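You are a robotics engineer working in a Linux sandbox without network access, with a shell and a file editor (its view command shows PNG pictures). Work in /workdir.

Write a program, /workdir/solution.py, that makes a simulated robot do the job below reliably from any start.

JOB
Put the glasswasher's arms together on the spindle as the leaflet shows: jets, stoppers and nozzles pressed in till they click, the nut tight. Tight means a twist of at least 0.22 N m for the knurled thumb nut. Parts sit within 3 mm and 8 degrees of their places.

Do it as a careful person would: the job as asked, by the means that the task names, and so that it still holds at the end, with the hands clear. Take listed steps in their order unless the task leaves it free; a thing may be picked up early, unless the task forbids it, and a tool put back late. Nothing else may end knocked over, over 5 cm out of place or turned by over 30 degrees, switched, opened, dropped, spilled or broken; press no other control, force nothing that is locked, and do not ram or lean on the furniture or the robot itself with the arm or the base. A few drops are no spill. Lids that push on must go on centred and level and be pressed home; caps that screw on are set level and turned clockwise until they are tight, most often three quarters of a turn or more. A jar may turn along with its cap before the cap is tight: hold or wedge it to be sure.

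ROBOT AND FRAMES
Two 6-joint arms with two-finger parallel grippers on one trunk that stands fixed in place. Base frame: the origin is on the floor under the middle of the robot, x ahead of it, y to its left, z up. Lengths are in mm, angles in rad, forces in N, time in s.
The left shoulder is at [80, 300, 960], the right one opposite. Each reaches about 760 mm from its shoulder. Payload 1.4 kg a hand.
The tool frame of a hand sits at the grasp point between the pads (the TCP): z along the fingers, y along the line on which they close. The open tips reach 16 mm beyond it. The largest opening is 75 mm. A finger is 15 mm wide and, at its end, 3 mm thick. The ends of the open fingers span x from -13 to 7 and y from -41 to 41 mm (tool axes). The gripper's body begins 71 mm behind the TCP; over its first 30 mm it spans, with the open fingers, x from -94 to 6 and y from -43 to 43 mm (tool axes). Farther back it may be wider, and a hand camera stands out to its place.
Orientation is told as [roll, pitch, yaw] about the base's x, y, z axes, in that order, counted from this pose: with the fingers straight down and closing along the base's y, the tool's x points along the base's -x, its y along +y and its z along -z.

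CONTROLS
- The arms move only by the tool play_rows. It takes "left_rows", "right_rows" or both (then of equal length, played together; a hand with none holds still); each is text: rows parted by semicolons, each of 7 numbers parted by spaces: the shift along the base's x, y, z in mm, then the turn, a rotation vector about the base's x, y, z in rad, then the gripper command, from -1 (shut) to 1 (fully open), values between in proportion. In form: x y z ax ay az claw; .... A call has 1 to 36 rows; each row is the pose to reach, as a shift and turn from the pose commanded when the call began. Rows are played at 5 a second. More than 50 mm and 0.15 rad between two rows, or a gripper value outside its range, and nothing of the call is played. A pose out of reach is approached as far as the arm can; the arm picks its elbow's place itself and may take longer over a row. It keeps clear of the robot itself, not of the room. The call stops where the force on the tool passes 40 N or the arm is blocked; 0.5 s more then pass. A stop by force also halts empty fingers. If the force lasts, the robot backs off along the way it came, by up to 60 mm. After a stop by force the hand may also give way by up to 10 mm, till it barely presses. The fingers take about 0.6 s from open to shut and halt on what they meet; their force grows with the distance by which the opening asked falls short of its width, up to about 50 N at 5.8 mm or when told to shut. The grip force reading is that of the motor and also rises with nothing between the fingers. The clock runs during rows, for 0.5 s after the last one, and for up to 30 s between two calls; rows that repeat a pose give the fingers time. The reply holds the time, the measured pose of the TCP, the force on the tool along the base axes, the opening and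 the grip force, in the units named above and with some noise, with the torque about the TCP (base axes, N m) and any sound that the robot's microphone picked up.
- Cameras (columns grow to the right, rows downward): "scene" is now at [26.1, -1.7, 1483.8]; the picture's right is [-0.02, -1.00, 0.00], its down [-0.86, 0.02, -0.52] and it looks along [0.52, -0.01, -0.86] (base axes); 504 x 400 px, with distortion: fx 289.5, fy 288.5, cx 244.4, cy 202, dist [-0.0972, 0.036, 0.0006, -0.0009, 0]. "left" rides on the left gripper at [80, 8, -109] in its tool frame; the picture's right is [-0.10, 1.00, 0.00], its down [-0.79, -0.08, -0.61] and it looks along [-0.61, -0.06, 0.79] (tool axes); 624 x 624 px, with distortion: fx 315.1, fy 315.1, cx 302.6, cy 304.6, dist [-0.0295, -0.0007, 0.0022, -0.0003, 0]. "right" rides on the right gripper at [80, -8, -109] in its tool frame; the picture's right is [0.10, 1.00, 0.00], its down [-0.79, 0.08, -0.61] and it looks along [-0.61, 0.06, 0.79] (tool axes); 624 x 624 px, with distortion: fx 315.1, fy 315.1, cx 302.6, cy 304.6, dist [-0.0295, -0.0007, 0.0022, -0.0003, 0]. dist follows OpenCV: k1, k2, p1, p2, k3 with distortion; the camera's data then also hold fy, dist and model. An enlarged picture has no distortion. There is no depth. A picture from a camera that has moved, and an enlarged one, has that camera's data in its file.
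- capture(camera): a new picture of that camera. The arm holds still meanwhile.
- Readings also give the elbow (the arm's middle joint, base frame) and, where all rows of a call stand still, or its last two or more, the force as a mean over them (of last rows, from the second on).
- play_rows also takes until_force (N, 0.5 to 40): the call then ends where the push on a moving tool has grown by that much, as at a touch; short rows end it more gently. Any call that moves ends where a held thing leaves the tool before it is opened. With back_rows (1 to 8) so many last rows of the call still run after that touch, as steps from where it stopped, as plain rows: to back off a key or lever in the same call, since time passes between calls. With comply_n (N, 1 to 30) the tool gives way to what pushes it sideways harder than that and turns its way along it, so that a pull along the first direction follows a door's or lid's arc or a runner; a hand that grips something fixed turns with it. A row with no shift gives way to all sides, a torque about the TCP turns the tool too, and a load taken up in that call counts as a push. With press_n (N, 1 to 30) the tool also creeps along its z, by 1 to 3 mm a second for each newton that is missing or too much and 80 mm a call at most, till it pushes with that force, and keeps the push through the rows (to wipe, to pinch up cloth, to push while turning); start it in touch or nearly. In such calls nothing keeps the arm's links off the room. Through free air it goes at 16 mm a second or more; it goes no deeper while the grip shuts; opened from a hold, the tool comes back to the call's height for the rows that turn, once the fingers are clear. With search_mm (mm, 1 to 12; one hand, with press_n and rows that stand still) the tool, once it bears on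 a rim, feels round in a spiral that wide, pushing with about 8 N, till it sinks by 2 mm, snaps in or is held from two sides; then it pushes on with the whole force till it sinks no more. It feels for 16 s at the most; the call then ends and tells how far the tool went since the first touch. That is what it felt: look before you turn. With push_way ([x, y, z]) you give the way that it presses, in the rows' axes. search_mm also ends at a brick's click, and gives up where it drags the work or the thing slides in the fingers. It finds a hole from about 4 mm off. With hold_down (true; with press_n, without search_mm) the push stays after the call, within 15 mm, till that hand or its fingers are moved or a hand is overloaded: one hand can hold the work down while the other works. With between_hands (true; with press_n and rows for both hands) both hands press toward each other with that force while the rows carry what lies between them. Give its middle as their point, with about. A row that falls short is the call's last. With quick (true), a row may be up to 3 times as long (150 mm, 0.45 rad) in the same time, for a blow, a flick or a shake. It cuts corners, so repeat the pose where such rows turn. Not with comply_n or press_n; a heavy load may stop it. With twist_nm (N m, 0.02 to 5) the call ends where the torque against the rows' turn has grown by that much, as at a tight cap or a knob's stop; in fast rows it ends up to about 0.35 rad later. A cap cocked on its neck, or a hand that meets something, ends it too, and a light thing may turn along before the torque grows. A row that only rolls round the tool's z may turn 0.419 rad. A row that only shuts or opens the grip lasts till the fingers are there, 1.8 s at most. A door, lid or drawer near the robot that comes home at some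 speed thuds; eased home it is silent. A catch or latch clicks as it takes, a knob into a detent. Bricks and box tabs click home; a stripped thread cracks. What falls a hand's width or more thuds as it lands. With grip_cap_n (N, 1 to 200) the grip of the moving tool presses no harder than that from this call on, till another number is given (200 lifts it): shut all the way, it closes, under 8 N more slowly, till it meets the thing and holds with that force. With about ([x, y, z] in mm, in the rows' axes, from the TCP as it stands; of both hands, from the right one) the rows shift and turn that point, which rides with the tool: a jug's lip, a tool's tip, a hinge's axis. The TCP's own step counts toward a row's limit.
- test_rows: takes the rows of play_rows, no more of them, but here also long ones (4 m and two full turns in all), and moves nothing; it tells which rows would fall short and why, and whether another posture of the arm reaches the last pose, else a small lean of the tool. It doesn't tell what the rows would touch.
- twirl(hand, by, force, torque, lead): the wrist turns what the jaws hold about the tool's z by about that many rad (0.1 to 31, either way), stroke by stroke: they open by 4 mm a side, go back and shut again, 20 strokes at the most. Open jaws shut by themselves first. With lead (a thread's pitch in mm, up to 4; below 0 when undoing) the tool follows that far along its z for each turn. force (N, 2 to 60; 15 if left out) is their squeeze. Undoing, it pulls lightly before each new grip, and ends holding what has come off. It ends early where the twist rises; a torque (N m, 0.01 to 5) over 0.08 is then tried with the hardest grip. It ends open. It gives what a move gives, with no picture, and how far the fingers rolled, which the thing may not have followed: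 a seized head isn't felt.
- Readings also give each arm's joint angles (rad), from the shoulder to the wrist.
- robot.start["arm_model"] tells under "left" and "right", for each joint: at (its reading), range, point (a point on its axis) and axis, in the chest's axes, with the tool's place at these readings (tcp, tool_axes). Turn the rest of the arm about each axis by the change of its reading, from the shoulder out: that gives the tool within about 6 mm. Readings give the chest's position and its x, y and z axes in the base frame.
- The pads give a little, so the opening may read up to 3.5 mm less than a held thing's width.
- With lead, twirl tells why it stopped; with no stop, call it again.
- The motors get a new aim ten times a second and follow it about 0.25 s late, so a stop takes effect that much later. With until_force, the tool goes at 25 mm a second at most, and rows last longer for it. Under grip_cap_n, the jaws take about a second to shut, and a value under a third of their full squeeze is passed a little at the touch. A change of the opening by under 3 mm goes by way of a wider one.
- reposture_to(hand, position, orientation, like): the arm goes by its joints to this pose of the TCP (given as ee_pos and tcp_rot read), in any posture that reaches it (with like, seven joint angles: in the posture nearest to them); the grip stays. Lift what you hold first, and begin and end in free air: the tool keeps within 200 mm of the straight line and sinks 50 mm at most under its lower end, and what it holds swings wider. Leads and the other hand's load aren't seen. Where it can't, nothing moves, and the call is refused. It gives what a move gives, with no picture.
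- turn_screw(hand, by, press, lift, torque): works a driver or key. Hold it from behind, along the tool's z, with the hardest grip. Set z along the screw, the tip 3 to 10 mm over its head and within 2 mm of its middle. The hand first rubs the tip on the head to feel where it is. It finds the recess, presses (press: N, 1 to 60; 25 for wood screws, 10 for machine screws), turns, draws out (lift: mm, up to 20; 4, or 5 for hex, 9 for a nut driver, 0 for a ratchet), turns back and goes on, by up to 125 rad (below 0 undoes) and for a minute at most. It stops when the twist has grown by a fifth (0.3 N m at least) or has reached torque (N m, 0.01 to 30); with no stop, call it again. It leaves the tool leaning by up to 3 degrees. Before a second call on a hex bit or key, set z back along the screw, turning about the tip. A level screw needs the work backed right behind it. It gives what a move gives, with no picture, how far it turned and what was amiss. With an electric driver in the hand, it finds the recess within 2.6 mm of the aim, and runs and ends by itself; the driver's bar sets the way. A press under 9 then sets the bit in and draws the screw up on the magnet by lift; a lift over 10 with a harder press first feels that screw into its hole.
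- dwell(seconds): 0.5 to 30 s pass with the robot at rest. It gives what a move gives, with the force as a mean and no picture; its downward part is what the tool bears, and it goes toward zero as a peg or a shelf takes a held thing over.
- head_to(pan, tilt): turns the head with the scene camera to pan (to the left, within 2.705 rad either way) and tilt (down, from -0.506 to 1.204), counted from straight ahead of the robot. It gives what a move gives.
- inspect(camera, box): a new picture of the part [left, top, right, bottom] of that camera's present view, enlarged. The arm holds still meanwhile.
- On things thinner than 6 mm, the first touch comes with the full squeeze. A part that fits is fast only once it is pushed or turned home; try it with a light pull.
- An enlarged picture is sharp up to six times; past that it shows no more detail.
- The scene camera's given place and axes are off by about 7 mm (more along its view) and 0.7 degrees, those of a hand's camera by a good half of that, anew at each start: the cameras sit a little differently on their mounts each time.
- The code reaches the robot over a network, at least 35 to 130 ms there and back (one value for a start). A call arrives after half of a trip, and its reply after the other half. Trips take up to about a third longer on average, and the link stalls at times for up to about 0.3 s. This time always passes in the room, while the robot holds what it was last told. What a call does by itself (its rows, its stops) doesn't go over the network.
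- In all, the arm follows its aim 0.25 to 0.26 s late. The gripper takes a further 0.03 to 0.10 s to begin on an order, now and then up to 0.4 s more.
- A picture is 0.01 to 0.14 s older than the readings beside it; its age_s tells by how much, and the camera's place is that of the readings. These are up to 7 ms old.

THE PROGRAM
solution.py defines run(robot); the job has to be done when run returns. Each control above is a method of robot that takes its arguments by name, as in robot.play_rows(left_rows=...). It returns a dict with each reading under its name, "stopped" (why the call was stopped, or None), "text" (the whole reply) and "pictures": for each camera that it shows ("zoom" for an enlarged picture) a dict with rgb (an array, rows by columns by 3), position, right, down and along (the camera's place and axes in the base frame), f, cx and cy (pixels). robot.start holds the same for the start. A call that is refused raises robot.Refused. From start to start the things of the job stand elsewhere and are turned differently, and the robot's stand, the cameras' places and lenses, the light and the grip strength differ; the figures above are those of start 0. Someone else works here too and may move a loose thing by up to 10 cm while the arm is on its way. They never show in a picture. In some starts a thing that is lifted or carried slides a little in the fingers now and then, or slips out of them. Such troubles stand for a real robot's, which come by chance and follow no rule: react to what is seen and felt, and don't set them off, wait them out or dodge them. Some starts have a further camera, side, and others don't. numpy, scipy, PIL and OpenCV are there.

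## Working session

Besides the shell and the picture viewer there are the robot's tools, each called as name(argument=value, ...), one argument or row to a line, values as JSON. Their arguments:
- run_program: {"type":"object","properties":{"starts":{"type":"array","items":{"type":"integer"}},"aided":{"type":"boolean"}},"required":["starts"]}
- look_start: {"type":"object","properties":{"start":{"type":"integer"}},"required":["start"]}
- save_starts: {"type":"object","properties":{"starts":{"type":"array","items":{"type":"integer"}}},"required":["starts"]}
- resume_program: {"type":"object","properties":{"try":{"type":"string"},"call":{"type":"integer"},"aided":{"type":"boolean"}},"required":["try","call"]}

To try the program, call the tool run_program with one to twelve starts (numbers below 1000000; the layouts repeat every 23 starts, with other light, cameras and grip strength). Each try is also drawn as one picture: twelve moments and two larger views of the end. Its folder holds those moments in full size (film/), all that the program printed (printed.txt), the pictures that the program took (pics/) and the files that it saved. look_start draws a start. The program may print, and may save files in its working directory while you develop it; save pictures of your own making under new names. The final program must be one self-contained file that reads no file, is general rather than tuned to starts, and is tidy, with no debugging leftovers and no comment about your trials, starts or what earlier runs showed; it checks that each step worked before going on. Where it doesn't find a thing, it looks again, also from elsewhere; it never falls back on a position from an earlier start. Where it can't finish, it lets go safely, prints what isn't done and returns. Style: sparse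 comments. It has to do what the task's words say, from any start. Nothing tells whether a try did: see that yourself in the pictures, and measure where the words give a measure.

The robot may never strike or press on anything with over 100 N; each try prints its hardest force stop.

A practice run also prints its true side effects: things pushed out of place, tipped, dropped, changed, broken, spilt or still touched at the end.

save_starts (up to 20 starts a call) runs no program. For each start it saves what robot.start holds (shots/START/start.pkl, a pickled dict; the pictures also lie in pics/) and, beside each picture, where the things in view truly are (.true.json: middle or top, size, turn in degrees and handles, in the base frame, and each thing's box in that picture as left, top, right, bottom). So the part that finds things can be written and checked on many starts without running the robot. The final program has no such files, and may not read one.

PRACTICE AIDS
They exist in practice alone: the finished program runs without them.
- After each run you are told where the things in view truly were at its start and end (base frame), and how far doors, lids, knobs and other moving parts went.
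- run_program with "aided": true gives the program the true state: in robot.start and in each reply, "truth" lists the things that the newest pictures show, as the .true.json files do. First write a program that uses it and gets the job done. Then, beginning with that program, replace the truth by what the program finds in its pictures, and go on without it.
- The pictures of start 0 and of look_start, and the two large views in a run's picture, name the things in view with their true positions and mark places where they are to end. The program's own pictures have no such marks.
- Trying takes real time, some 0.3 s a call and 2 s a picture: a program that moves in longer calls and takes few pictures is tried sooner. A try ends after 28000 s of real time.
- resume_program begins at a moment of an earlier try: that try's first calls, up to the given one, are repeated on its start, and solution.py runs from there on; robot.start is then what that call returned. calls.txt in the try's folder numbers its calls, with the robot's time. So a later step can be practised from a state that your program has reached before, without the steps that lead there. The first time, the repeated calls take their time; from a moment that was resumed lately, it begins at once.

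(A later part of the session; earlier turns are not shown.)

View /tmp/m.png

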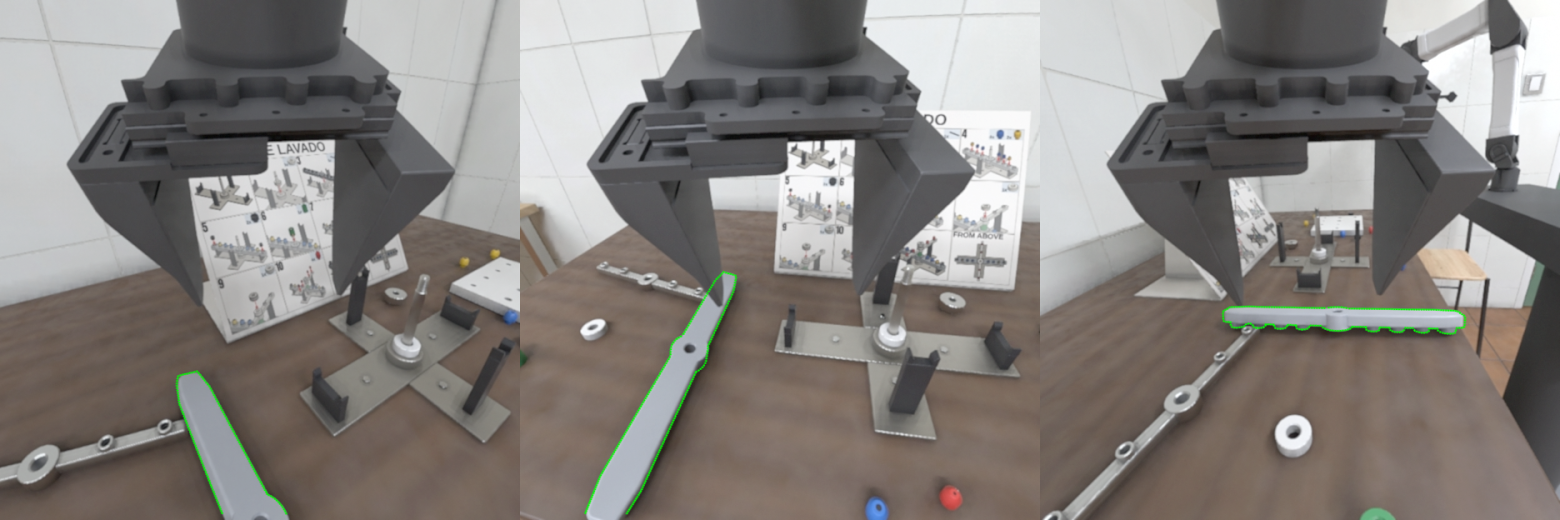

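```bash
cd /workdir; ls; wc -l src/*; cat solution.py
```

```text
build.sh
dev
pics
runs
shots
solution.py
src
start0
   176 src/a_geometry.py
   136 src/b_kinematics.py
    76 src/c_shapes.py
   108 src/d_models.py
   188 src/e_edges.py
   170 src/f_calibration.py
   201 src/g_arm.py
    84 src/h_scene.py
   200 src/i_finding.py
   138 src/j_hand.py
   342 src/k_plans.py
   132 src/l_watch.py
   216 src/m_handling.py
   390 src/n_job.py
  2557 total
exec(open('/workdir/dev/lib.py').read())
def run(robot):
    job=begin(robot,'/workdir/runs/033_start0/keep/*step.pkl')
    job.steps=leaflet_steps(job.stand.pose)
    try:
        try: job.assemble()
        except (Hopeless,Trouble) as e: note('STOP',repr(e))
        keep('end',job); job.stand_back()
    except Exception: note(traceback.format_exc())
```

```bash
cd /workdir; cat src/a_*.py src/b_*.py src/g_*.py
```

```text
"""Assembles the glasswasher's wash and rinse arms on their spindle.

The hand cameras survey the table and calibrate both arms. Each part is then
measured closely, gripped, measured again in the hand, fitted and checked.
Lengths are in mm and angles in rad.
"""
from copy import copy
from functools import cached_property, lru_cache
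from itertools import islice, product

import cv2
import numpy as np
from scipy import ndimage, sparse
from scipy.sparse.csgraph import connected_components
from scipy.spatial import ConvexHull
from scipy.spatial.transform import Rotation

DEG = np.pi / 180
UP = np.array([0., 0., 1.])
TOOL_DOWN = np.diag([-1., 1., -1.])
TABLE = 740.  # the calibration shifts the frame until the table top lies here
SIDES = {"right": -1, "left": 1}
JOINTS = [0, 1, 3, 4, 5, 6]


class Trouble(Exception):
    """A step did not work out."""


class Missing(Trouble):
    """A thing is not where it was thought to be."""


class Hopeless(Exception):
    """The job cannot be finished."""


def vec(*values):
    return np.array(values, float)


def norm(v):
    return np.linalg.norm(v, axis=-1)


def unit(v):
    return v / np.maximum(norm(v), 1e-12)[..., None]


def wrap(angle, period=2 * np.pi):
    return (angle + period / 2) % period - period / 2


def skew(v):
    x, y, z = np.moveaxis(np.asarray(v, float), -1, 0)
    o = 0 * x
    return np.stack([o, -z, y, z, o, -x, -y, x, o], -1).reshape(x.shape + (3, 3))


def turn(v):
    return cv2.Rodrigues(np.asarray(v, float))[0]


def turn_of(matrix):
    return Rotation.from_matrix(matrix).as_rotvec()


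def nearest_rotation(matrix):
    u, _, vt = np.linalg.svd(matrix)
    return u @ vt


def frame(rotation=None, position=(0, 0, 0)):
    pose = np.eye(4)
    if rotation is not None:
        pose[:3, :3] = rotation
    pose[:3, 3] = position
    return pose


def level(position, yaw=0.):
    return frame(turn(yaw * UP), position)


def yaw_of(pose):
    return np.arctan2(pose[1, 0], pose[0, 0])


def inverse(pose):
    return frame(pose[:3, :3].T, -pose[:3, 3] @ pose[:3, :3])


def apply(pose, points):
    return np.asarray(points, float) @ pose[:3, :3].T + pose[:3, 3]


def moved(pose, shift=(0, 0, 0), rotation=(0, 0, 0)):
    return frame(turn(rotation) @ pose[:3, :3], pose[:3, 3] + shift)


def gap(pose, origin):
    """Shift and rotation vector that lead from origin to pose."""
    return np.r_[pose[:3, 3] - origin[:3, 3], turn_of(pose[:3, :3] @ origin[:3, :3].T)]


def tool_axes(heading, lean):
    """Fingers close level; with lean > 0 they point forward along the heading."""
    return turn(heading * UP) @ turn([0, -lean, 0]) @ TOOL_DOWN


def tip_onto(a, b):
    """Smallest rotation that takes direction a to b."""
    axis = np.cross(a, b)
    if norm(axis) < 1e-9:
        return np.eye(3) if a @ b > 0 else turn(np.pi * unit(np.cross(a, [.6, .8, .1])))
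    return turn(unit(axis) * np.arctan2(norm(axis), a @ b))


def tilt_of(pose):
    return np.arccos(np.clip(pose[2, 2], -1, 1))


class Picture:
    """A hand camera's picture; pose is the best estimate of the camera's true pose."""

    blocked = None  # a mask of the pixels whose edges are to be ignored

    def __init__(self, data, side, joints, play, opening):
        self.rgb = np.asarray(data["rgb"], np.uint8)
        self.side, self.joints, self.play, self.opening = side, joints, play, opening
        self.f = data["f"]
        self.matrix = np.array([[self.f, 0, data["cx"]], [0, data.get("fy", self.f), data["cy"]], [0, 0, 1.]])
        self.dist = np.array(data.get("dist", np.zeros(5)), float)
        axes = nearest_rotation(np.c_[data["right"], data["down"], data["along"]])
        self.read = frame(axes, data["position"])
        self.pose = self.read.copy()
        self.tool = None
        self.size = vec(self.rgb.shape[1], self.rgb.shape[0])

    @property
    def eye(self):
        return self.pose[:3, 3]

    def local(self, points):
        return (np.asarray(points, float) - self.eye) @ self.pose[:3, :3]

    def project(self, points):
        p = self.local(points)
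        depth = np.maximum(p[..., 2], 1.)
        x, y = np.clip(p[..., 0] / depth, -2, 2), np.clip(p[..., 1] / depth, -2, 2)
        if self.dist.any():
            k1, k2, p1, p2, k3 = self.dist
            r2 = x * x + y * y
            s = 1 + r2 * (k1 + r2 * (k2 + r2 * k3))
            x, y = (x * s + 2 * p1 * x * y + p2 * (r2 + 2 * x * x),
                    y * s + 2 * p2 * x * y + p1 * (r2 + 2 * y * y))
        k = self.matrix
        return np.stack([x * k[0, 0] + k[0, 2], y * k[1, 1] + k[1, 2]], -1)

    def normalise(self, pixels):
        pixels = np.asarray(pixels, float).reshape(-1, 1, 2)
        return cv2.undistortPoints(pixels, self.matrix, self.dist).reshape(-1, 2)

    def rays(self, pixels):
        xy = self.normalise(pixels)
        return unit(np.c_[xy, np.ones(len(xy))]) @ self.pose[:3, :3].T

    def shows(self, pixels, margin=2):
        return ((pixels >= margin) & (pixels <= self.size - 1 - margin)).all(-1)


def sample(image, pixels):
    pixels = np.asarray(pixels, np.float32)
    flat = pixels.reshape(-1, pixels.shape[-2], 2)
    values = cv2.remap(image, flat, None, cv2.INTER_LINEAR, borderMode=cv2.BORDER_REPLICATE)
    return values.reshape(pixels.shape[:-1] + image.shape[2:])


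class Chain:
    """An arm's kinematics as the motors tell it, and a fitted model of the true arm."""

    HOME = vec(0, 0, np.pi / 2, np.pi / 2, np.pi / 2, 0)
    # Errors: a shift and turn before each joint, the camera's mount, sag, and each joint's play.
    MEAN = np.r_[0, 0, 0, 0, -.85 * DEG, 0, 0, 0, 0, 0, .3 * DEG, 0, np.zeros(30),
                 vec(.03, .01, .48, .9) * DEG, vec(-.17, -.05, -.01, -.05, -.09, -.08) * DEG]
    SPREAD = np.r_[(np.array([[10, 5, 3, .15, .45, .35], [.4, .3, .5, .1, .45, .1], [.4, .3, .5, .1, .4, .1],
                              [.6, .3, .4, .1, 2.6, .1], [.3, .3, .4, 1.5, .1, .1], [.3, .3, .5, .5, .1, 2.9],
                              [2.8, 2.8, 2.6, .3, .3, .3]]) * [1, 1, 1, DEG, DEG, DEG]).ravel(),
                   vec(.02, .02, .15, .25) * DEG, np.full(6, .03 * DEG)]

    def __init__(self, model, chest):
        self.at = np.array(model["at"])[JOINTS]
        self.limits = np.array(model["range"])[JOINTS]
        self.points = np.array(model["point"])[JOINTS] + chest
        self.axes = unit(np.array(model["axis"])[JOINTS])
        self.tool = frame(nearest_rotation(np.array(model["tool_axes"]).T), np.array(model["tcp"]) + chest)
        self.tool, self.axes, self.points = self.walk(self.HOME)[:3]
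        self.at = self.HOME
        self.shoulder = self.points[0]
        self.errors = self.MEAN.copy()
        self.grip = np.eye(4)  # the fingers' true frame within the flange's tool frame

    def walk(self, q, links=None):
        rotation, shift = np.eye(3), np.zeros(3)
        axes, points, frames = [], [], []
        for j in range(6):
            p = self.points[j]
            frames.append(rotation)
            if links is not None:
                step = turn(links[j, 3:])
                shift = shift + rotation @ (links[j, :3] + p - step @ p)
                rotation = rotation @ step
            axes.append(rotation @ self.axes[j])
            points.append(rotation @ p + shift)
            step = turn(self.axes[j] * (q[j] - self.at[j]))
            shift = shift + rotation @ (p - step @ p)
            rotation = rotation @ step
        return frame(rotation, shift) @ self.tool, np.array(axes), np.array(points), frames

    def forward(self, q):
        return self.walk(q)[0]

    def weight_moments(self, q):
        tool, axes, p, _ = self.walk(q)
        masses = [(1, 1.4, (p[1] + p[2]) / 2), (2, 1.1, (p[2] + p[3]) / 2), (4, .8, (p[3] + p[5]) / 2),
                  (5, .9, apply(tool, [-44, 0, -110]))]
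        moments = np.zeros(6)
        for last, mass, centre in masses:
            lever = centre - p[:last + 1]
            moments[:last + 1] += mass * 9.81e-3 * (axes[:last + 1, 1] * lever[:, 0] - axes[:last + 1, 0] * lever[:, 1])
        return moments[1:5]

    def true_walk(self, q, play):
        bent = q + self.errors[46:] * play
        bent[1:5] += self.errors[42:46] * self.weight_moments(q)
        return self.walk(bent, self.errors[:36].reshape(6, 6))

    def true_tool(self, q, play=0.):
        return self.true_walk(q, play)[0] @ self.grip

    def true_camera(self, picture):
        """The camera's true pose and its derivatives by the errors."""
        q = picture.joints
        tool, axes, points, frames = self.true_walk(q, picture.play)
        mount = inverse(self.forward(q)) @ picture.read
        pose = tool @ moved(mount, self.errors[36:39], self.errors[39:42])
        blocks = []
        for axes_j, origin in zip(frames + [tool[:3, :3]], [*points, pose[:3, 3]]):
            blocks.append(np.block([[axes_j, skew(origin - pose[:3, 3]) @ axes_j], [np.zeros((3, 3)), axes_j]]))
        by_joint = np.c_[np.cross(axes, pose[:3, 3] - points), axes].T
        blocks += [by_joint[:, 1:5] * self.weight_moments(q), by_joint * picture.play]
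        return pose, np.hstack(blocks)

    def place(self, picture):
        picture.pose = self.true_camera(picture)[0]
        picture.tool = self.true_tool(picture.joints, picture.play)

    def rebase(self, change):
        """Carries the whole true arm along with a change of the world's frame."""
        pivot = self.points[0]
        self.errors[:3] = apply(change, pivot + self.errors[:3]) - pivot
        self.errors[3:6] = turn_of(change[:3, :3] @ turn(self.errors[3:6]))

    def angles(self, pose):
        """Closed-form angles of the elbow-up posture for an ideal arm, or None."""
        p = self.points
        offset = apply(inverse(self.tool), [p[5, 0], p[5, 1], p[4, 2]])
        wrist = apply(pose, offset) - self.shoulder
        bearing = np.arctan2(wrist[1], wrist[0])
        axes = turn(-bearing * UP) @ pose[:3, :3]
        pitch = np.arctan2(axes[0, 2], -axes[2, 2])
        drop = p[3, 2] - p[4, 2]
        u = norm(wrist[:2]) - drop * np.sin(pitch) - (p[1, 0] - p[0, 0])
        v = wrist[2] + drop * np.cos(pitch) - (p[1, 2] - p[0, 2])
        upper, fore = norm(p[2] - p[1]), norm(p[3] - p[2])
        bend = (u * u + v * v - upper ** 2 - fore ** 2) / (2 * upper * fore)
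        if abs(bend) > 1.06:
            return None
        bend = np.arccos(np.clip(bend, -1, 1))
        shoulder = np.arctan2(u, v) - np.arctan2(fore * np.sin(bend), upper + fore * np.cos(bend))
        elbow = bend + np.arcsin((p[3, 2] - p[2, 2]) / fore)
        across = np.arcsin(np.clip(axes[1, 2], -1, 1))
        rest = turn([-across, 0, 0]) @ turn([0, pitch, 0]) @ axes
        signs = np.sign(self.axes.sum(1))
        return vec(bearing * signs[0], shoulder, elbow, np.pi - pitch - shoulder - elbow,
                   np.pi / 2 + across * signs[4], np.arctan2(-rest[0, 1], rest[1, 1]) * signs[5])

    def solve(self, pose, forward=None):
        """Angles at which the given forward map, by default the motors' own, yields the pose."""
        forward = forward or self.forward
        aim = pose
        for _ in range(8):
            q = self.angles(aim)
            if q is None:
                return None
            miss = inverse(forward(q)) @ pose
            if norm(miss[:3, 3]) < .03 and np.trace(miss) > 4 - 1e-7:
                return q
            aim = aim @ miss
        return q if norm(miss[:3, 3]) < .5 else None

    def room(self, q):
        """Least distance of any joint from its end or from the stretched elbow."""
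        return min((q - self.limits[:, 0]).min(), (self.limits[:, 1] - q).min(), q[2] - .45)

    def reach(self, pose, margin=.04):
        """Motor angles that bring the true tool to the pose, or None."""
        q = self.angles(pose)
        if q is None or self.room(q) < -.3:
            return None
        q = self.solve(pose, self.true_tool)
        return q if q is not None and self.room(q) >= margin else None


class Arm:
    """Moves one arm. Each motor trails its command by a lag of friction, and each link its motor by some play."""

    STIFFNESS = vec(80, 80, 80, 10, 10, 10)  # N m per rad
    BAND = vec(6, 22, 15, 14, 10, 11) / 1000

    def __init__(self, robot, side):
        self.robot, self.side = robot, side
        self.chain = Chain(robot.start["arm_model"][side], np.array(robot.start["chest position"]))
        self.ahead, self.behind = self.BAND.copy(), -self.BAND  # the lags, which are learnt on the way
        self.motors = np.array(robot.start[side + "_joint angles"])[JOINTS]
        self.claw, self.play, self.bend, self.lost, self.heard = 1., np.zeros(6), 0., False, ""
        self.weight, self.spot = 0., np.zeros(3)  # what the tool carries, and where on it that and any push act
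        self.read(robot.start)
        self.aim = self.motors

    @property
    def slack(self):
        return np.maximum(-self.chain.errors[46:], 1e-5)

    @property
    def q(self):
        return self.motors - self.slack * self.play

    @property
    def pose(self):
        return self.chain.true_tool(self.q)

    def pass_through(self, motors):
        self.play = np.clip(self.play + (motors - self.motors) / self.slack, -1, 1)
        self.motors = motors

    def read(self, reply):
        roll, pitch, yaw = reply[self.side + "_tcp_rot"]
        axes = turn(yaw * UP) @ turn([0, pitch, 0]) @ turn([roll, 0, 0]) @ TOOL_DOWN
        joints = np.array(reply[self.side + "_joint angles"])[JOINTS]
        finer = self.chain.solve(frame(axes, reply[self.side + "_ee_pos"]))
        self.pass_through(joints if finer is None or np.abs(finer - joints).max() > .05 else finer)
        self.opening = reply[self.side + "_opening"]
        self.force = np.array(reply.get(self.side + "_mean force", reply[self.side + "_ft_force"]))
        self.torque = np.array(reply[self.side + "_torque"])
        self.heard += str(reply.get("heard") or "")
        self.reply = reply

    def wait(self, seconds):
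        self.read(self.robot.dwell(seconds=seconds))

    def send(self, aims, claw=None, **options):
        """Plays commanded joint angles as rows; tells why the call was stopped, if it was."""
        self.claw = self.claw if claw is None else claw
        for first in range(0, len(aims), 36):
            origin = self.chain.forward(self.aim)
            rows = [[*gap(self.chain.forward(aim), origin), self.claw] for aim in aims[first:first + 36]]
            text = "; ".join(" ".join(f"{value:.5f}" for value in row) for row in rows)
            self.read(self.robot.play_rows(**{self.side + "_rows": text}, **options))
            self.aim = aims[first + len(rows) - 1]
            self.lost |= any("out of reach" in key for key in self.reply)
            if self.reply["stopped"]:
                self.aim, self.bend, self.lost = self.motors, 0., True
                break
        return self.reply["stopped"]

    def resync(self):
        """After a stop the command is no longer known; this sets it anew."""
        if self.lost:
            pose = self.chain.forward(self.motors)
            angles = Rotation.from_matrix(pose[:3, :3] @ TOOL_DOWN).as_euler("xyz")
            try:
                self.robot.reposture_to(hand=self.side, position=pose[:3, 3].tolist(), orientation=angles.tolist(),
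                                        like=np.insert(self.motors, 2, 0).tolist())
                self.aim, self.bend, self.lost = self.motors, 0., False
                self.wait(.5)
            except self.robot.Refused:
                pass

    def rows_to(self, start, end, step):
        """Even joint steps in which the tool goes no farther than step."""
        count = int(np.abs(end - start)[:3].max() / .12) + 1
        while True:
            path = np.linspace(start, end, count + 1)
            poses = [self.chain.forward(q) for q in path]
            worst = max(max(norm(g[:3]) / step, norm(g[3:]) / .14) for g in map(gap, poses[1:], poses))
            if worst <= 1:
                return list(path[1:])
            count = max(count + 1, int(count * worst))

    def follow(self, path, step=45., rest=2, pause=False, free=True, push=0., **options):
        """Takes the links through these angles, each led by its lag, and eases out. A joint that stays is unloaded."""
        self.resync()
        aims, start, last, way = [self.aim], self.motors, self.q, np.zeros(6)
        for q in path:
            moves = np.abs(q - last) > .0007
            if pause and not moves.any() and q is not path[-1]:
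                continue
            way, last = np.where(moves, np.sign(q - last), way), np.where(moves, q, last)
            lead = np.select([way > 0, way < 0], [self.ahead, self.behind], (self.ahead + self.behind) / 2)
            bend = self.bending(q) * (self.weight - push)
            if len(aims) == 1 and step < 45:
                aims += self.rows_to(self.aim, start + .85 * lead + (self.bend if push else bend), 45.)
            elif pause and len(aims) > 1:
                aims += [aims[-1]]
            motors = np.where(way, last + self.slack * way, start)
            aims += self.rows_to(aims[-1], motors + lead + bend, step)
            if q is not path[-1]:
                self.pass_through(motors)
        aims[-1:] = [aims[-1] + share * (aims[-2] - aims[-1]) for share in (.4, .1, 0)]
        self.bend = bend
        stopped = self.send(aims[1:] + aims[-1:] * rest, **options)
        lag = self.aim - self.motors - bend
        LAGS.append((self.side, start, self.motors, way, lag, step, free, self.ahead.copy(), self.behind.copy()))  #dev
        if free and not self.lost:
            slid = (np.abs(self.motors - start) > .003) | (way * lag > way * lead)
            learn = .4 * slid * (way * lag > 0) * (np.abs(lag) < 3 * self.BAND)
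            self.ahead += learn * (way > 0) * (lag - self.ahead)
            self.behind += learn * (way < 0) * (lag - self.behind)
        return stopped

    def jacobian(self, point, q=None):
        _, axes, points, _ = self.chain.true_walk(self.q if q is None else q, 0.)
        return np.c_[np.cross(axes, point - points), axes].T

    def near_angles(self, goal, point):
        """Angles that bring a point of the tool to its place at the goal and spare the wrist small changes."""
        q = self.chain.reach(goal, -.02)
        if q is None:
            raise Trouble("out of reach")
        spared = (np.abs(q - self.q) < .012) & (np.arange(6) >= 4)
        q = np.where(spared, self.q, q)
        miss = apply(goal, point) - apply(self.chain.true_tool(q), point)
        q[:3] += np.linalg.solve(self.jacobian(apply(goal, point), q)[:3, :3], miss)
        return q

    def nudge(self, goal, point=(0, 0, 0), step=3., **options):
        return self.follow([self.near_angles(goal, point)], step, **options)

    def swing(self, place, q=None):
        """How a place on the tool moves with the base, the shoulder and the wrist's pitch."""
        return self.jacobian(place, q)[:3, [0, 1, 3]]

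    def line_up(self, point, target, within, tries=6):
        """Trims base and wrist till a swing of the shoulder alone would take a point of the tool to the target."""
        for left in range(tries, -1, -1):
            place = apply(self.pose, point)
            slopes = self.swing(place)
            change = np.linalg.solve(slopes, target - place)
            misses = np.abs(change) * norm(np.cross(slopes.T, unit(slopes[:, 1])))
            note("    line_up", misses * np.sign(change), "height", place[2] - target[2])  #dev
            if misses.max() < within * (1.5 - left / tries / 2) or not left:
                return misses.max()
            change *= misses > .6 * within
            height = (place + slopes @ change - target)[2]
            change[1] = (5 - height) / slopes[2, 1] * (height < 2.5)
            self.follow([self.q + np.insert(change, [2, 3, 3], 0)], 6., 1)

    def swing_by(self, point, rise, **options):
        """Raises or lowers a point of the tool with the shoulder alone."""
        self.follow([self.q + np.eye(6)[1] * rise / self.swing(apply(self.pose, point))[2, 1]], 5., 1, **options)

    def bending(self, q):
        """How far each joint yields to a newton that pushes the spot up."""
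        return self.jacobian(apply(self.chain.true_tool(q), self.spot), q)[2] / self.STIFFNESS / 1000

    def give(self):
        """How far the spot then yields."""
        return 1000 * self.bending(self.q) ** 2 @ self.STIFFNESS

    def push(self, goal, force):
        """Bears down with a force, bending each joint just as far as that takes."""
        return self.follow([self.near_angles(goal, self.spot)], 12., free=False, push=force)

    def relax(self):
        """Takes the command back to where the joints are, so that the tool presses no more."""
        self.follow([self.q], 20., 1, free=False)

    def line(self, end, start=None, step=15.):
        """Joint angles along a straight line of the true tool."""
        start = self.pose if start is None else start
        whole = gap(end, start)
        count = int(max(norm(whole[:3]) / step, norm(whole[3:]) / .1)) + 1
        path = [self.chain.reach(moved(start, *np.split(whole * k / count, 2)), -.02) for k in range(1, count + 1)]
        if any(q is None for q in path):
            raise Trouble("out of reach")
        return path

    def glide(self, end, step=20., **options):
        return self.follow(self.line(end, step=step), step, **options)

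    def set_opening(self, opening, **options):
        self.send([self.aim] * 2, float(np.clip(opening / 37.5 - 1, -1, 1)), **options)

    def look(self, window=None):
        """A picture of the hand camera, or of a window of its view."""
        if window is None:
            data = self.robot.capture(camera=self.side)["pictures"][self.side]
        else:
            data = self.robot.inspect(camera=self.side, box=window)["pictures"]["zoom"]
        picture = Picture(data, self.side, self.motors, self.play, self.opening)
        self.chain.place(picture)
        return picture
```

```bash
cd /workdir; cat src/d_*.py src/j_*.py src/h_*.py
```

```text
@lru_cache(64)
def gripper_at(opening):
    waist = [(6, 0, -10.5), (6, 8.1, -10.5), (-24, 0, -10.5), (-32, 5.5, -10.5)]
    tip = [(6, 0, 16), (6, 2.8, 16.4), (-5.3, 0, 16), (-9, 2.8, 15.5), (-18, 0, 1), *waist]
    blade = [(6, 0, -52), (6, 25, -52), (-50, 0, -52), (-94, 22, -52), (-62, 12, -32), *waist]
    root = [(x, y, z) for x in (-94, 6) for y in (3, 26) for z in (-50, -69)]
    solids = [Solid((np.array(piece) + [0, opening / 2, 0]) * [1, side, 1], "black")
              for piece in (tip, blade, root) for side in (-1, 1)]
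    camera = box((-12, 12), (-20, 20), (-12, 12), None).points @ turn([0, 37.7 * DEG, 0]) + [87, 0, -118.5]
    return solids + [box((-94, 7), (-43, 43), (-61, -88), None), box((-94, -70), (-43, 43), (-88, -110), None),
                     lathe([(30, -88), (30, -185)], None, x=-44), box((-20, 85), (-12, 12), (-116, -129), None),
                     Solid(camera, None)]


def gripper(opening):
    """The gripper's pieces in the tool frame: fingertips, blades, roots, body, and last the camera."""
    return gripper_at(round(opening * 5) / 5)


@lru_cache(1)
def gripper_skin():
    """Points on the shut gripper, the way each moves as it opens, and the berth each is given."""
    pieces = zip(gripper(0), [2.5] * 2 + [7] * 2 + [11] * 7, [-1, 1] * 3 + [0] * 5)
    skins = [(solid.skin(spacing), way) for solid, spacing, way in pieces]
    points = np.vstack([skin for skin, _ in skins])
    ways = np.concatenate([np.full(len(skin), way) for skin, way in skins])
    return points, ways[:, None] * vec(0, .5, 0), np.clip((4 - points[:, 2]) / 15, 0, 4)


class Kind:
    """A kind of thing. Its frame stands on its foot; a long thing lies along x."""

    def __init__(self, name, colour, solids, count=1, waist=None, stem=0., sockets=(), weight=0.):
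        self.name, self.colour, self.solids, self.count, self.weight = name, colour, solids, count, weight
        self.waist, self.stem, self.sockets = waist, stem, sockets  # waist: the heights fit to be gripped
        points = np.vstack([solid.points for solid in solids])
        self.height, self.radius = points[:, 2].max(), norm(points[:, :2]).max()
        self.centre, self.half = (points.max(0) + points.min(0)) / 2, np.ptp(points, axis=0) / 2
        self.round = self.radius < 20

    @cached_property
    def skin(self):
        return np.vstack([solid.skin(4 if self.round else 7) for solid in self.solids])


def plug(name, colour, count, stem, shoulder, profile):
    peg = lathe([(stem - .7, 0), (stem, .7), (stem, shoulder + .4)], colour)
    body = lathe([(profile[0][0] - .6, shoulder), (profile[0][0], shoulder + .6), *profile], colour)
    return Kind(name, colour, [peg, body], count, (shoulder + .6, profile[0][1]), shoulder)


def wash_arm():
    sockets = [(side * x, 26.) for x in (50, 83, 116, 149) for side in (-1, 1)]
    rings = [disc(11.2, 17.4, z, "grey", x, 6.7, 1.2) if abs(x) > 140 else disc(9.5, 17.4, z, "grey", x, 4.95, 1.2)
             for x, z in sockets]
    return Kind("wash arm", "grey", [bar([(139, 17), (167, 12)], 0, 18, 3, "grey"),
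                                     disc(22, 0, 22, "grey", bore=6.6), *rings],
                waist=(1, 17), sockets=sockets, weight=1.2)


def rinse_arm():
    sockets = [(side * x, 23.) for x in (60.5, 116) for side in (-1, 1)]
    rings = [disc(7, 15.4, z, "", x, 4) for x, z in sockets]
    return Kind("rinse arm", "grey", [bar([(135, 6.7)], 2, 16, 1, ""), disc(17, 0, 18, "", bore=6.7), *rings],
                waist=(3, 15), sockets=sockets, weight=1.8)


def stand():
    solids = [bar([(30, 150)], 0, 5, 1.5, "grey"), bar([(115, 30)], 0, 5, 1.5, "grey"), disc(22, 4, 19.5, ""),
              lathe([(6, 19), (6, 110.5)], ""), lathe([(4.95, 110), (4.95, 128), (3.8, 130)], "")]
    for order, at, half, seat in (([1, 0, 2], 133, 22.7, 30.5), ([0, 1, 2], 88, 12.75, 85.8)):
        horn = [(half, seat), (half - 4.8, seat), (half - 4.8, seat + 5.5), (half - 1.5, seat + 11), (half, seat + 11)]
        block = [(y, z) for y in (-half, half) for z in (5, seat)]
        for outline in (block, horn, [(-y, z) for y, z in horn]):
            solids += [Solid(np.array([(side * at + x, y, z) for x in (-4.8, 4.8) for y, z in outline])[:, order], "black")
                       for side in (-1, 1)]
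    bolts = [lathe([(5, 4), (5, 8)], None, x, y) for x, y in ((55, 0), (-55, 0), (0, 70), (0, -70))]
    return Kind("stand", "grey", solids + bolts)


BLUE = plug("blue jet", "blue", 4, 4.7, 6.6, [(8, 17), (5, 21.1)])
YELLOW = plug("yellow jet", "yellow", 2, 4.7, 6.6, [(8, 17), (5, 21.1)])
NOZZLE = plug("nozzle", "red", 4, 3.65, 6, [(7, 16.2), (3.6, 21)])
STOPPER = plug("stopper", "black", 2, 6.45, 7, [(10.45, 17.2), (9, 18.8)])
BUSH = Kind("bush", "white", [disc(16, 0, 12, "white", bore=6.5)], 2, (.6, 11.4))
SLEEVE = Kind("sleeve", "green", [disc(12.5, 0, 30, "green", bore=6.5)], 1, (.6, 29.4))
NUT = Kind("nut", "grey", [disc(17.8, 4.3, 18, "", bore=5.1, chamfer=.8, bevel=.8), lathe([(12, 0), (12, 4.5)], None)],
           1, (5, 17.4), weight=1.3)
WASH, RINSE, STAND = wash_arm(), rinse_arm(), stand()
RACK = Kind("rack", "white", [box((-80, 80), (-100, 100), (1.5, 20), "grey")])
LEAFLET = Kind("leaflet", "white", [box((0, 4), (-212, 212), (0, 300), "grey")])
LEAFLET_LEAN = frame(turn([0, 30 * DEG, 0]))
PLATFORM = Kind("platform", None, [box((-300, 175), (-440, 440), (0, 865), None)])
SPINDLE_TOP = 130.
FIXTURES = [STAND, RACK, LEAFLET]
PARTS = [WASH, RINSE, BLUE, YELLOW, NOZZLE, SLEEVE, BUSH, NUT, STOPPER]


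def flipped(kind, pose):
    return pose @ frame(turn([np.pi, 0, 0]), kind.height * UP)


def resting(kind, place, yaw, pitch=0., roll=0.):
    """The pose of a thing thus turned whose middle is over a place and whose lowest point is level with it."""
    axes = turn(yaw * UP) @ turn([0, pitch, 0]) @ turn([roll, 0, 0])
    return frame(axes, place - np.r_[(axes @ kind.centre)[:2], (kind.skin @ axes[2]).min()])


class Hand(Arm):
    """An arm that knows what it holds and keeps clear of the things in the scene."""

    def __init__(self, robot, side):
        super().__init__(robot, side)
        self.held = self.hold = self.lens = None  # hold: the held thing's pose in the tool frame
        self.pinch, self.width = np.zeros(3), 60.
        self.home = frame(tool_axes(0, 0), [260, SIDES[side] * 480, 1000])

    @property
    def foot(self):
        return apply(self.pose, self.spot)

    def send(self, aims, claw=None, **options):
        stopped = super().send(aims, claw, **options)
        if self.held and (self.opening < self.width - 5 or "left the tool" in str(stopped)):
            raise Missing(self.release())
        return stopped

    def take(self, thing, hold, pinch, width):
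        self.held, self.hold, self.pinch, self.width = thing, hold, pinch, width
        self.spot = hold[:3, 3]

    def release(self):
        thing, self.held, self.weight = self.held, None, 0.
        thing.pose = self.pose @ self.hold
        return thing

    def clearance(self, scene, tool, opening, q=None, within=15., table=True):
        points, ways, berth = gripper_skin()
        room = scene.clearance(apply(tool, points + opening * ways), berth, within + 4, table)
        if q is None:
            return room
        joints = self.chain.walk(q)[2]
        wrist = [joints[3], (joints[2] + 3 * joints[3]) / 4, joints[4] + 20 * unit(joints[4] - joints[5])]
        return min(room, scene.clearance(np.array(wrist), 50., within + 50))

    def room_at(self, scene, q, within=25.):
        tool = self.chain.true_tool(q)
        room = self.clearance(scene, tool, self.opening, q, within)
        if self.held:
            room = min(room, scene.clearance(apply(tool @ self.hold, self.held.kind.skin), 0., within))
        return room

    def lifted(self, q, height):
        """Angles for the tool raised to a height, drawn toward the shoulder if need be."""
        pose = self.chain.true_tool(q)
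        if pose[2, 3] > height - 5:
            return q
        inward = unit((self.chain.shoulder - pose[:3, 3]) * [1, 1, 0])
        for back in (0, 15, 35, 60, 90):
            raised = self.chain.reach(moved(pose, (height - pose[2, 3]) * UP + back * inward), .01)
            if raised is not None:
                return raised
        return None

    def is_clear(self, scene, path):
        """Whether a path keeps its distance, which may taper toward both ends."""
        lever = 100 + (self.held.kind.radius if self.held else 0)
        samples = [path[0]]
        for a, b in zip(path, path[1:]):
            step = gap(self.chain.forward(b), self.chain.forward(a))
            length = max(norm(step[:3]) + lever * norm(step[3:]), 250 * np.abs(b - a)[:3].max())
            samples += list(np.linspace(a, b, int(length / 12) + 2)[1:])
        tools = np.array([self.chain.forward(q)[:3, 3] for q in samples])
        first, last = (self.room_at(scene, q) - 1.5 for q in (path[0], path[-1]))
        wanted = np.minimum(16, np.minimum(first + .06 * norm(tools - tools[0]), last + .06 * norm(tools - tools[-1])))
        order = np.argsort(np.arange(len(samples)) % 4, kind="stable")
        return all(self.room_at(scene, samples[k]) >= wanted[k] for k in order)

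    def routes(self, goal):
        yield [goal]
        start, end = (self.chain.true_tool(q)[:3, 3] for q in (self.q, goal))
        for height in (820, 860, 905, 950, 1000):
            up, over = self.lifted(self.q, height), self.lifted(goal, height)
            if up is None or over is None or height < min(start[2], end[2]) + 5:
                continue
            yield [up, over, goal]
            for share in (1., .5, 0.):
                tucked = (up + over) / 2 if share == .5 else (up if share else over).copy()
                tucked[0], tucked[5] = (up[0] + over[0]) / 2, up[5] + (1 - share) * (over[5] - up[5])
                pose = self.chain.true_tool(tucked)
                pose[:3, 3] += 90 * unit((self.chain.shoulder - pose[:3, 3]) * [1, 1, 0])
                if (tucked := self.chain.reach(pose)) is not None:
                    yield [up, tucked, over, goal]

    def travel(self, scene, pose):
        """Goes to a pose by the lowest way that is clear."""
        self.resync()
        goal = self.chain.reach(pose, -.01)
        if goal is None:
            raise Trouble("out of reach")
        scene = scene.without(self.held)
        for route in self.routes(goal):
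            if self.is_clear(scene, [self.q, *route]):
                if self.follow(route, 40., pause=True):
                    raise Trouble("stopped on the way")
                return
        raise Trouble("no clear way")

    def rise(self, height):
        """Goes straight up, or else up and back."""
        inward = unit((self.chain.shoulder - self.pose[:3, 3]) * [1, 1, 0])
        for back in (0, .3, .8) if height > 1 else ():
            try:
                return self.glide(moved(self.pose, height * (UP + back * inward)), 12., free=not self.held)
            except Missing:
                raise
            except Trouble:
                continue

    def settle_at(self, goal, point=(0, 0, 0), within=.6, tries=4):
        """Nudges till a point of the tool is where it would be at the goal; tells the miss that is left."""
        for _ in range(tries):
            if norm(apply(goal, point) - apply(self.pose, point)) < within:
                break
            self.nudge(goal, point)
        return apply(self.pose, point) - apply(goal, point)

    def look(self, window=None):
        picture = super().look(window)
        if self.lens is not None:
            picture.white = self.lens.white
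        return picture

    def camera_at(self, tool):
        """What the camera would be with the tool at this pose."""
        camera = copy(self.lens)
        camera.pose, camera.tool = tool @ inverse(self.lens.tool) @ self.lens.pose, tool
        return camera

    def zoom(self, point, radius):
        camera = self.camera_at(self.pose)
        half = np.clip(radius * camera.f / max(camera.local(point)[2], 1), 52, 300)
        centre = np.clip(camera.project(point), half, camera.size - 1 - half)
        return self.look([int(value) for value in (*(centre - half), *(centre + half))])


class Thing:
    def __init__(self, kind, pose):
        self.kind, self.pose = kind, pose
        self.fitted = False

    @property
    def middle(self):
        return apply(self.pose, self.kind.centre)

    @property
    def upright(self):
        return tilt_of(self.pose) < 25 * DEG

    def distance(self, points, within=30.):
        """Each point's distance from the thing, exact only up to within."""
        local = apply(inverse(self.pose), points)
        result = np.full(len(points), within)
        near = np.flatnonzero((np.abs(local - self.kind.centre) < self.kind.half + within).all(1))
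        if len(near):
            local = local[near]
            low, high = local.min(0) - within, local.max(0) + within
            for solid in self.kind.solids:
                if (solid.low < high).all() and (solid.high > low).all():
                    result[near] = np.minimum(result[near], solid.distance(local))
        return result


class Scene:
    """What is known of the things on the table."""

    def __init__(self, things=None):
        self.things = [Thing(PLATFORM, np.eye(4))] if things is None else things

    def of(self, *kinds):
        return [thing for thing in self.things if thing.kind in kinds]

    def loose(self, *kinds):
        return [thing for thing in self.of(*kinds or PARTS) if not thing.fitted]

    def without(self, *things):
        return Scene([thing for thing in self.things if thing not in things])

    def plus(self, *things):
        return Scene(self.things + list(things))

    def ground(self, points):
        """Height of the table, the stand's plates or the rack under each point."""
        height = np.full(points.shape[:-1], TABLE)
        for thing in self.of(STAND, RACK):
            local = apply(inverse(thing.pose), points)[..., :2]
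            for solid in thing.kind.solids[:2]:
                height[(np.abs(local) < solid.high[:2]).all(-1)] = TABLE + solid.high[2]
        return height

    def clearance(self, points, berth=0., within=15., table=True):
        """The least distance of these points from the table and the things, less their berth."""
        gaps = np.minimum(points[:, 2] - TABLE, within) if table else np.full(len(points), within)
        low, high = points.min(0), points.max(0)
        for thing in self.things:
            centre = apply(thing.pose, thing.kind.centre)
            reach = np.abs(thing.pose[:3, :3]) @ thing.kind.half + within
            if (centre - reach < high).all() and (centre + reach > low).all():
                gaps = np.minimum(gaps, thing.distance(points, within))
        return (gaps - berth).min()

    def views(self, pictures, point, radius, most=6):
        """The nearest pictures that show this place, each with what may stand in the way."""
        views = []
        for picture in sorted(pictures, key=lambda p: norm(p.eye - point)):
            depth = picture.local(point)[2]
            if depth < 40 or not picture.shows(picture.project(point), 8 - max(radius - 25, 0) * picture.f / depth):
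                continue
            hiding = [(gripper(picture.opening)[:-2], picture.tool)]
            ray = np.linspace(picture.eye, point, 60)
            hiding += [(thing.kind.solids, thing.pose) for thing in self.things
                       if thing.distance(ray, radius + 6).min() < radius + 5]
            around = point + vec((0, 0, 4), (.6, 0, 0), (-.6, 0, 0), (0, .6, 0), (0, -.6, 0)) * [radius, radius, 1]
            if in_sight(picture, around, hiding).sum() >= 3:
                views.append((picture, hiding))
            if len(views) == most:
                break
        return views
```

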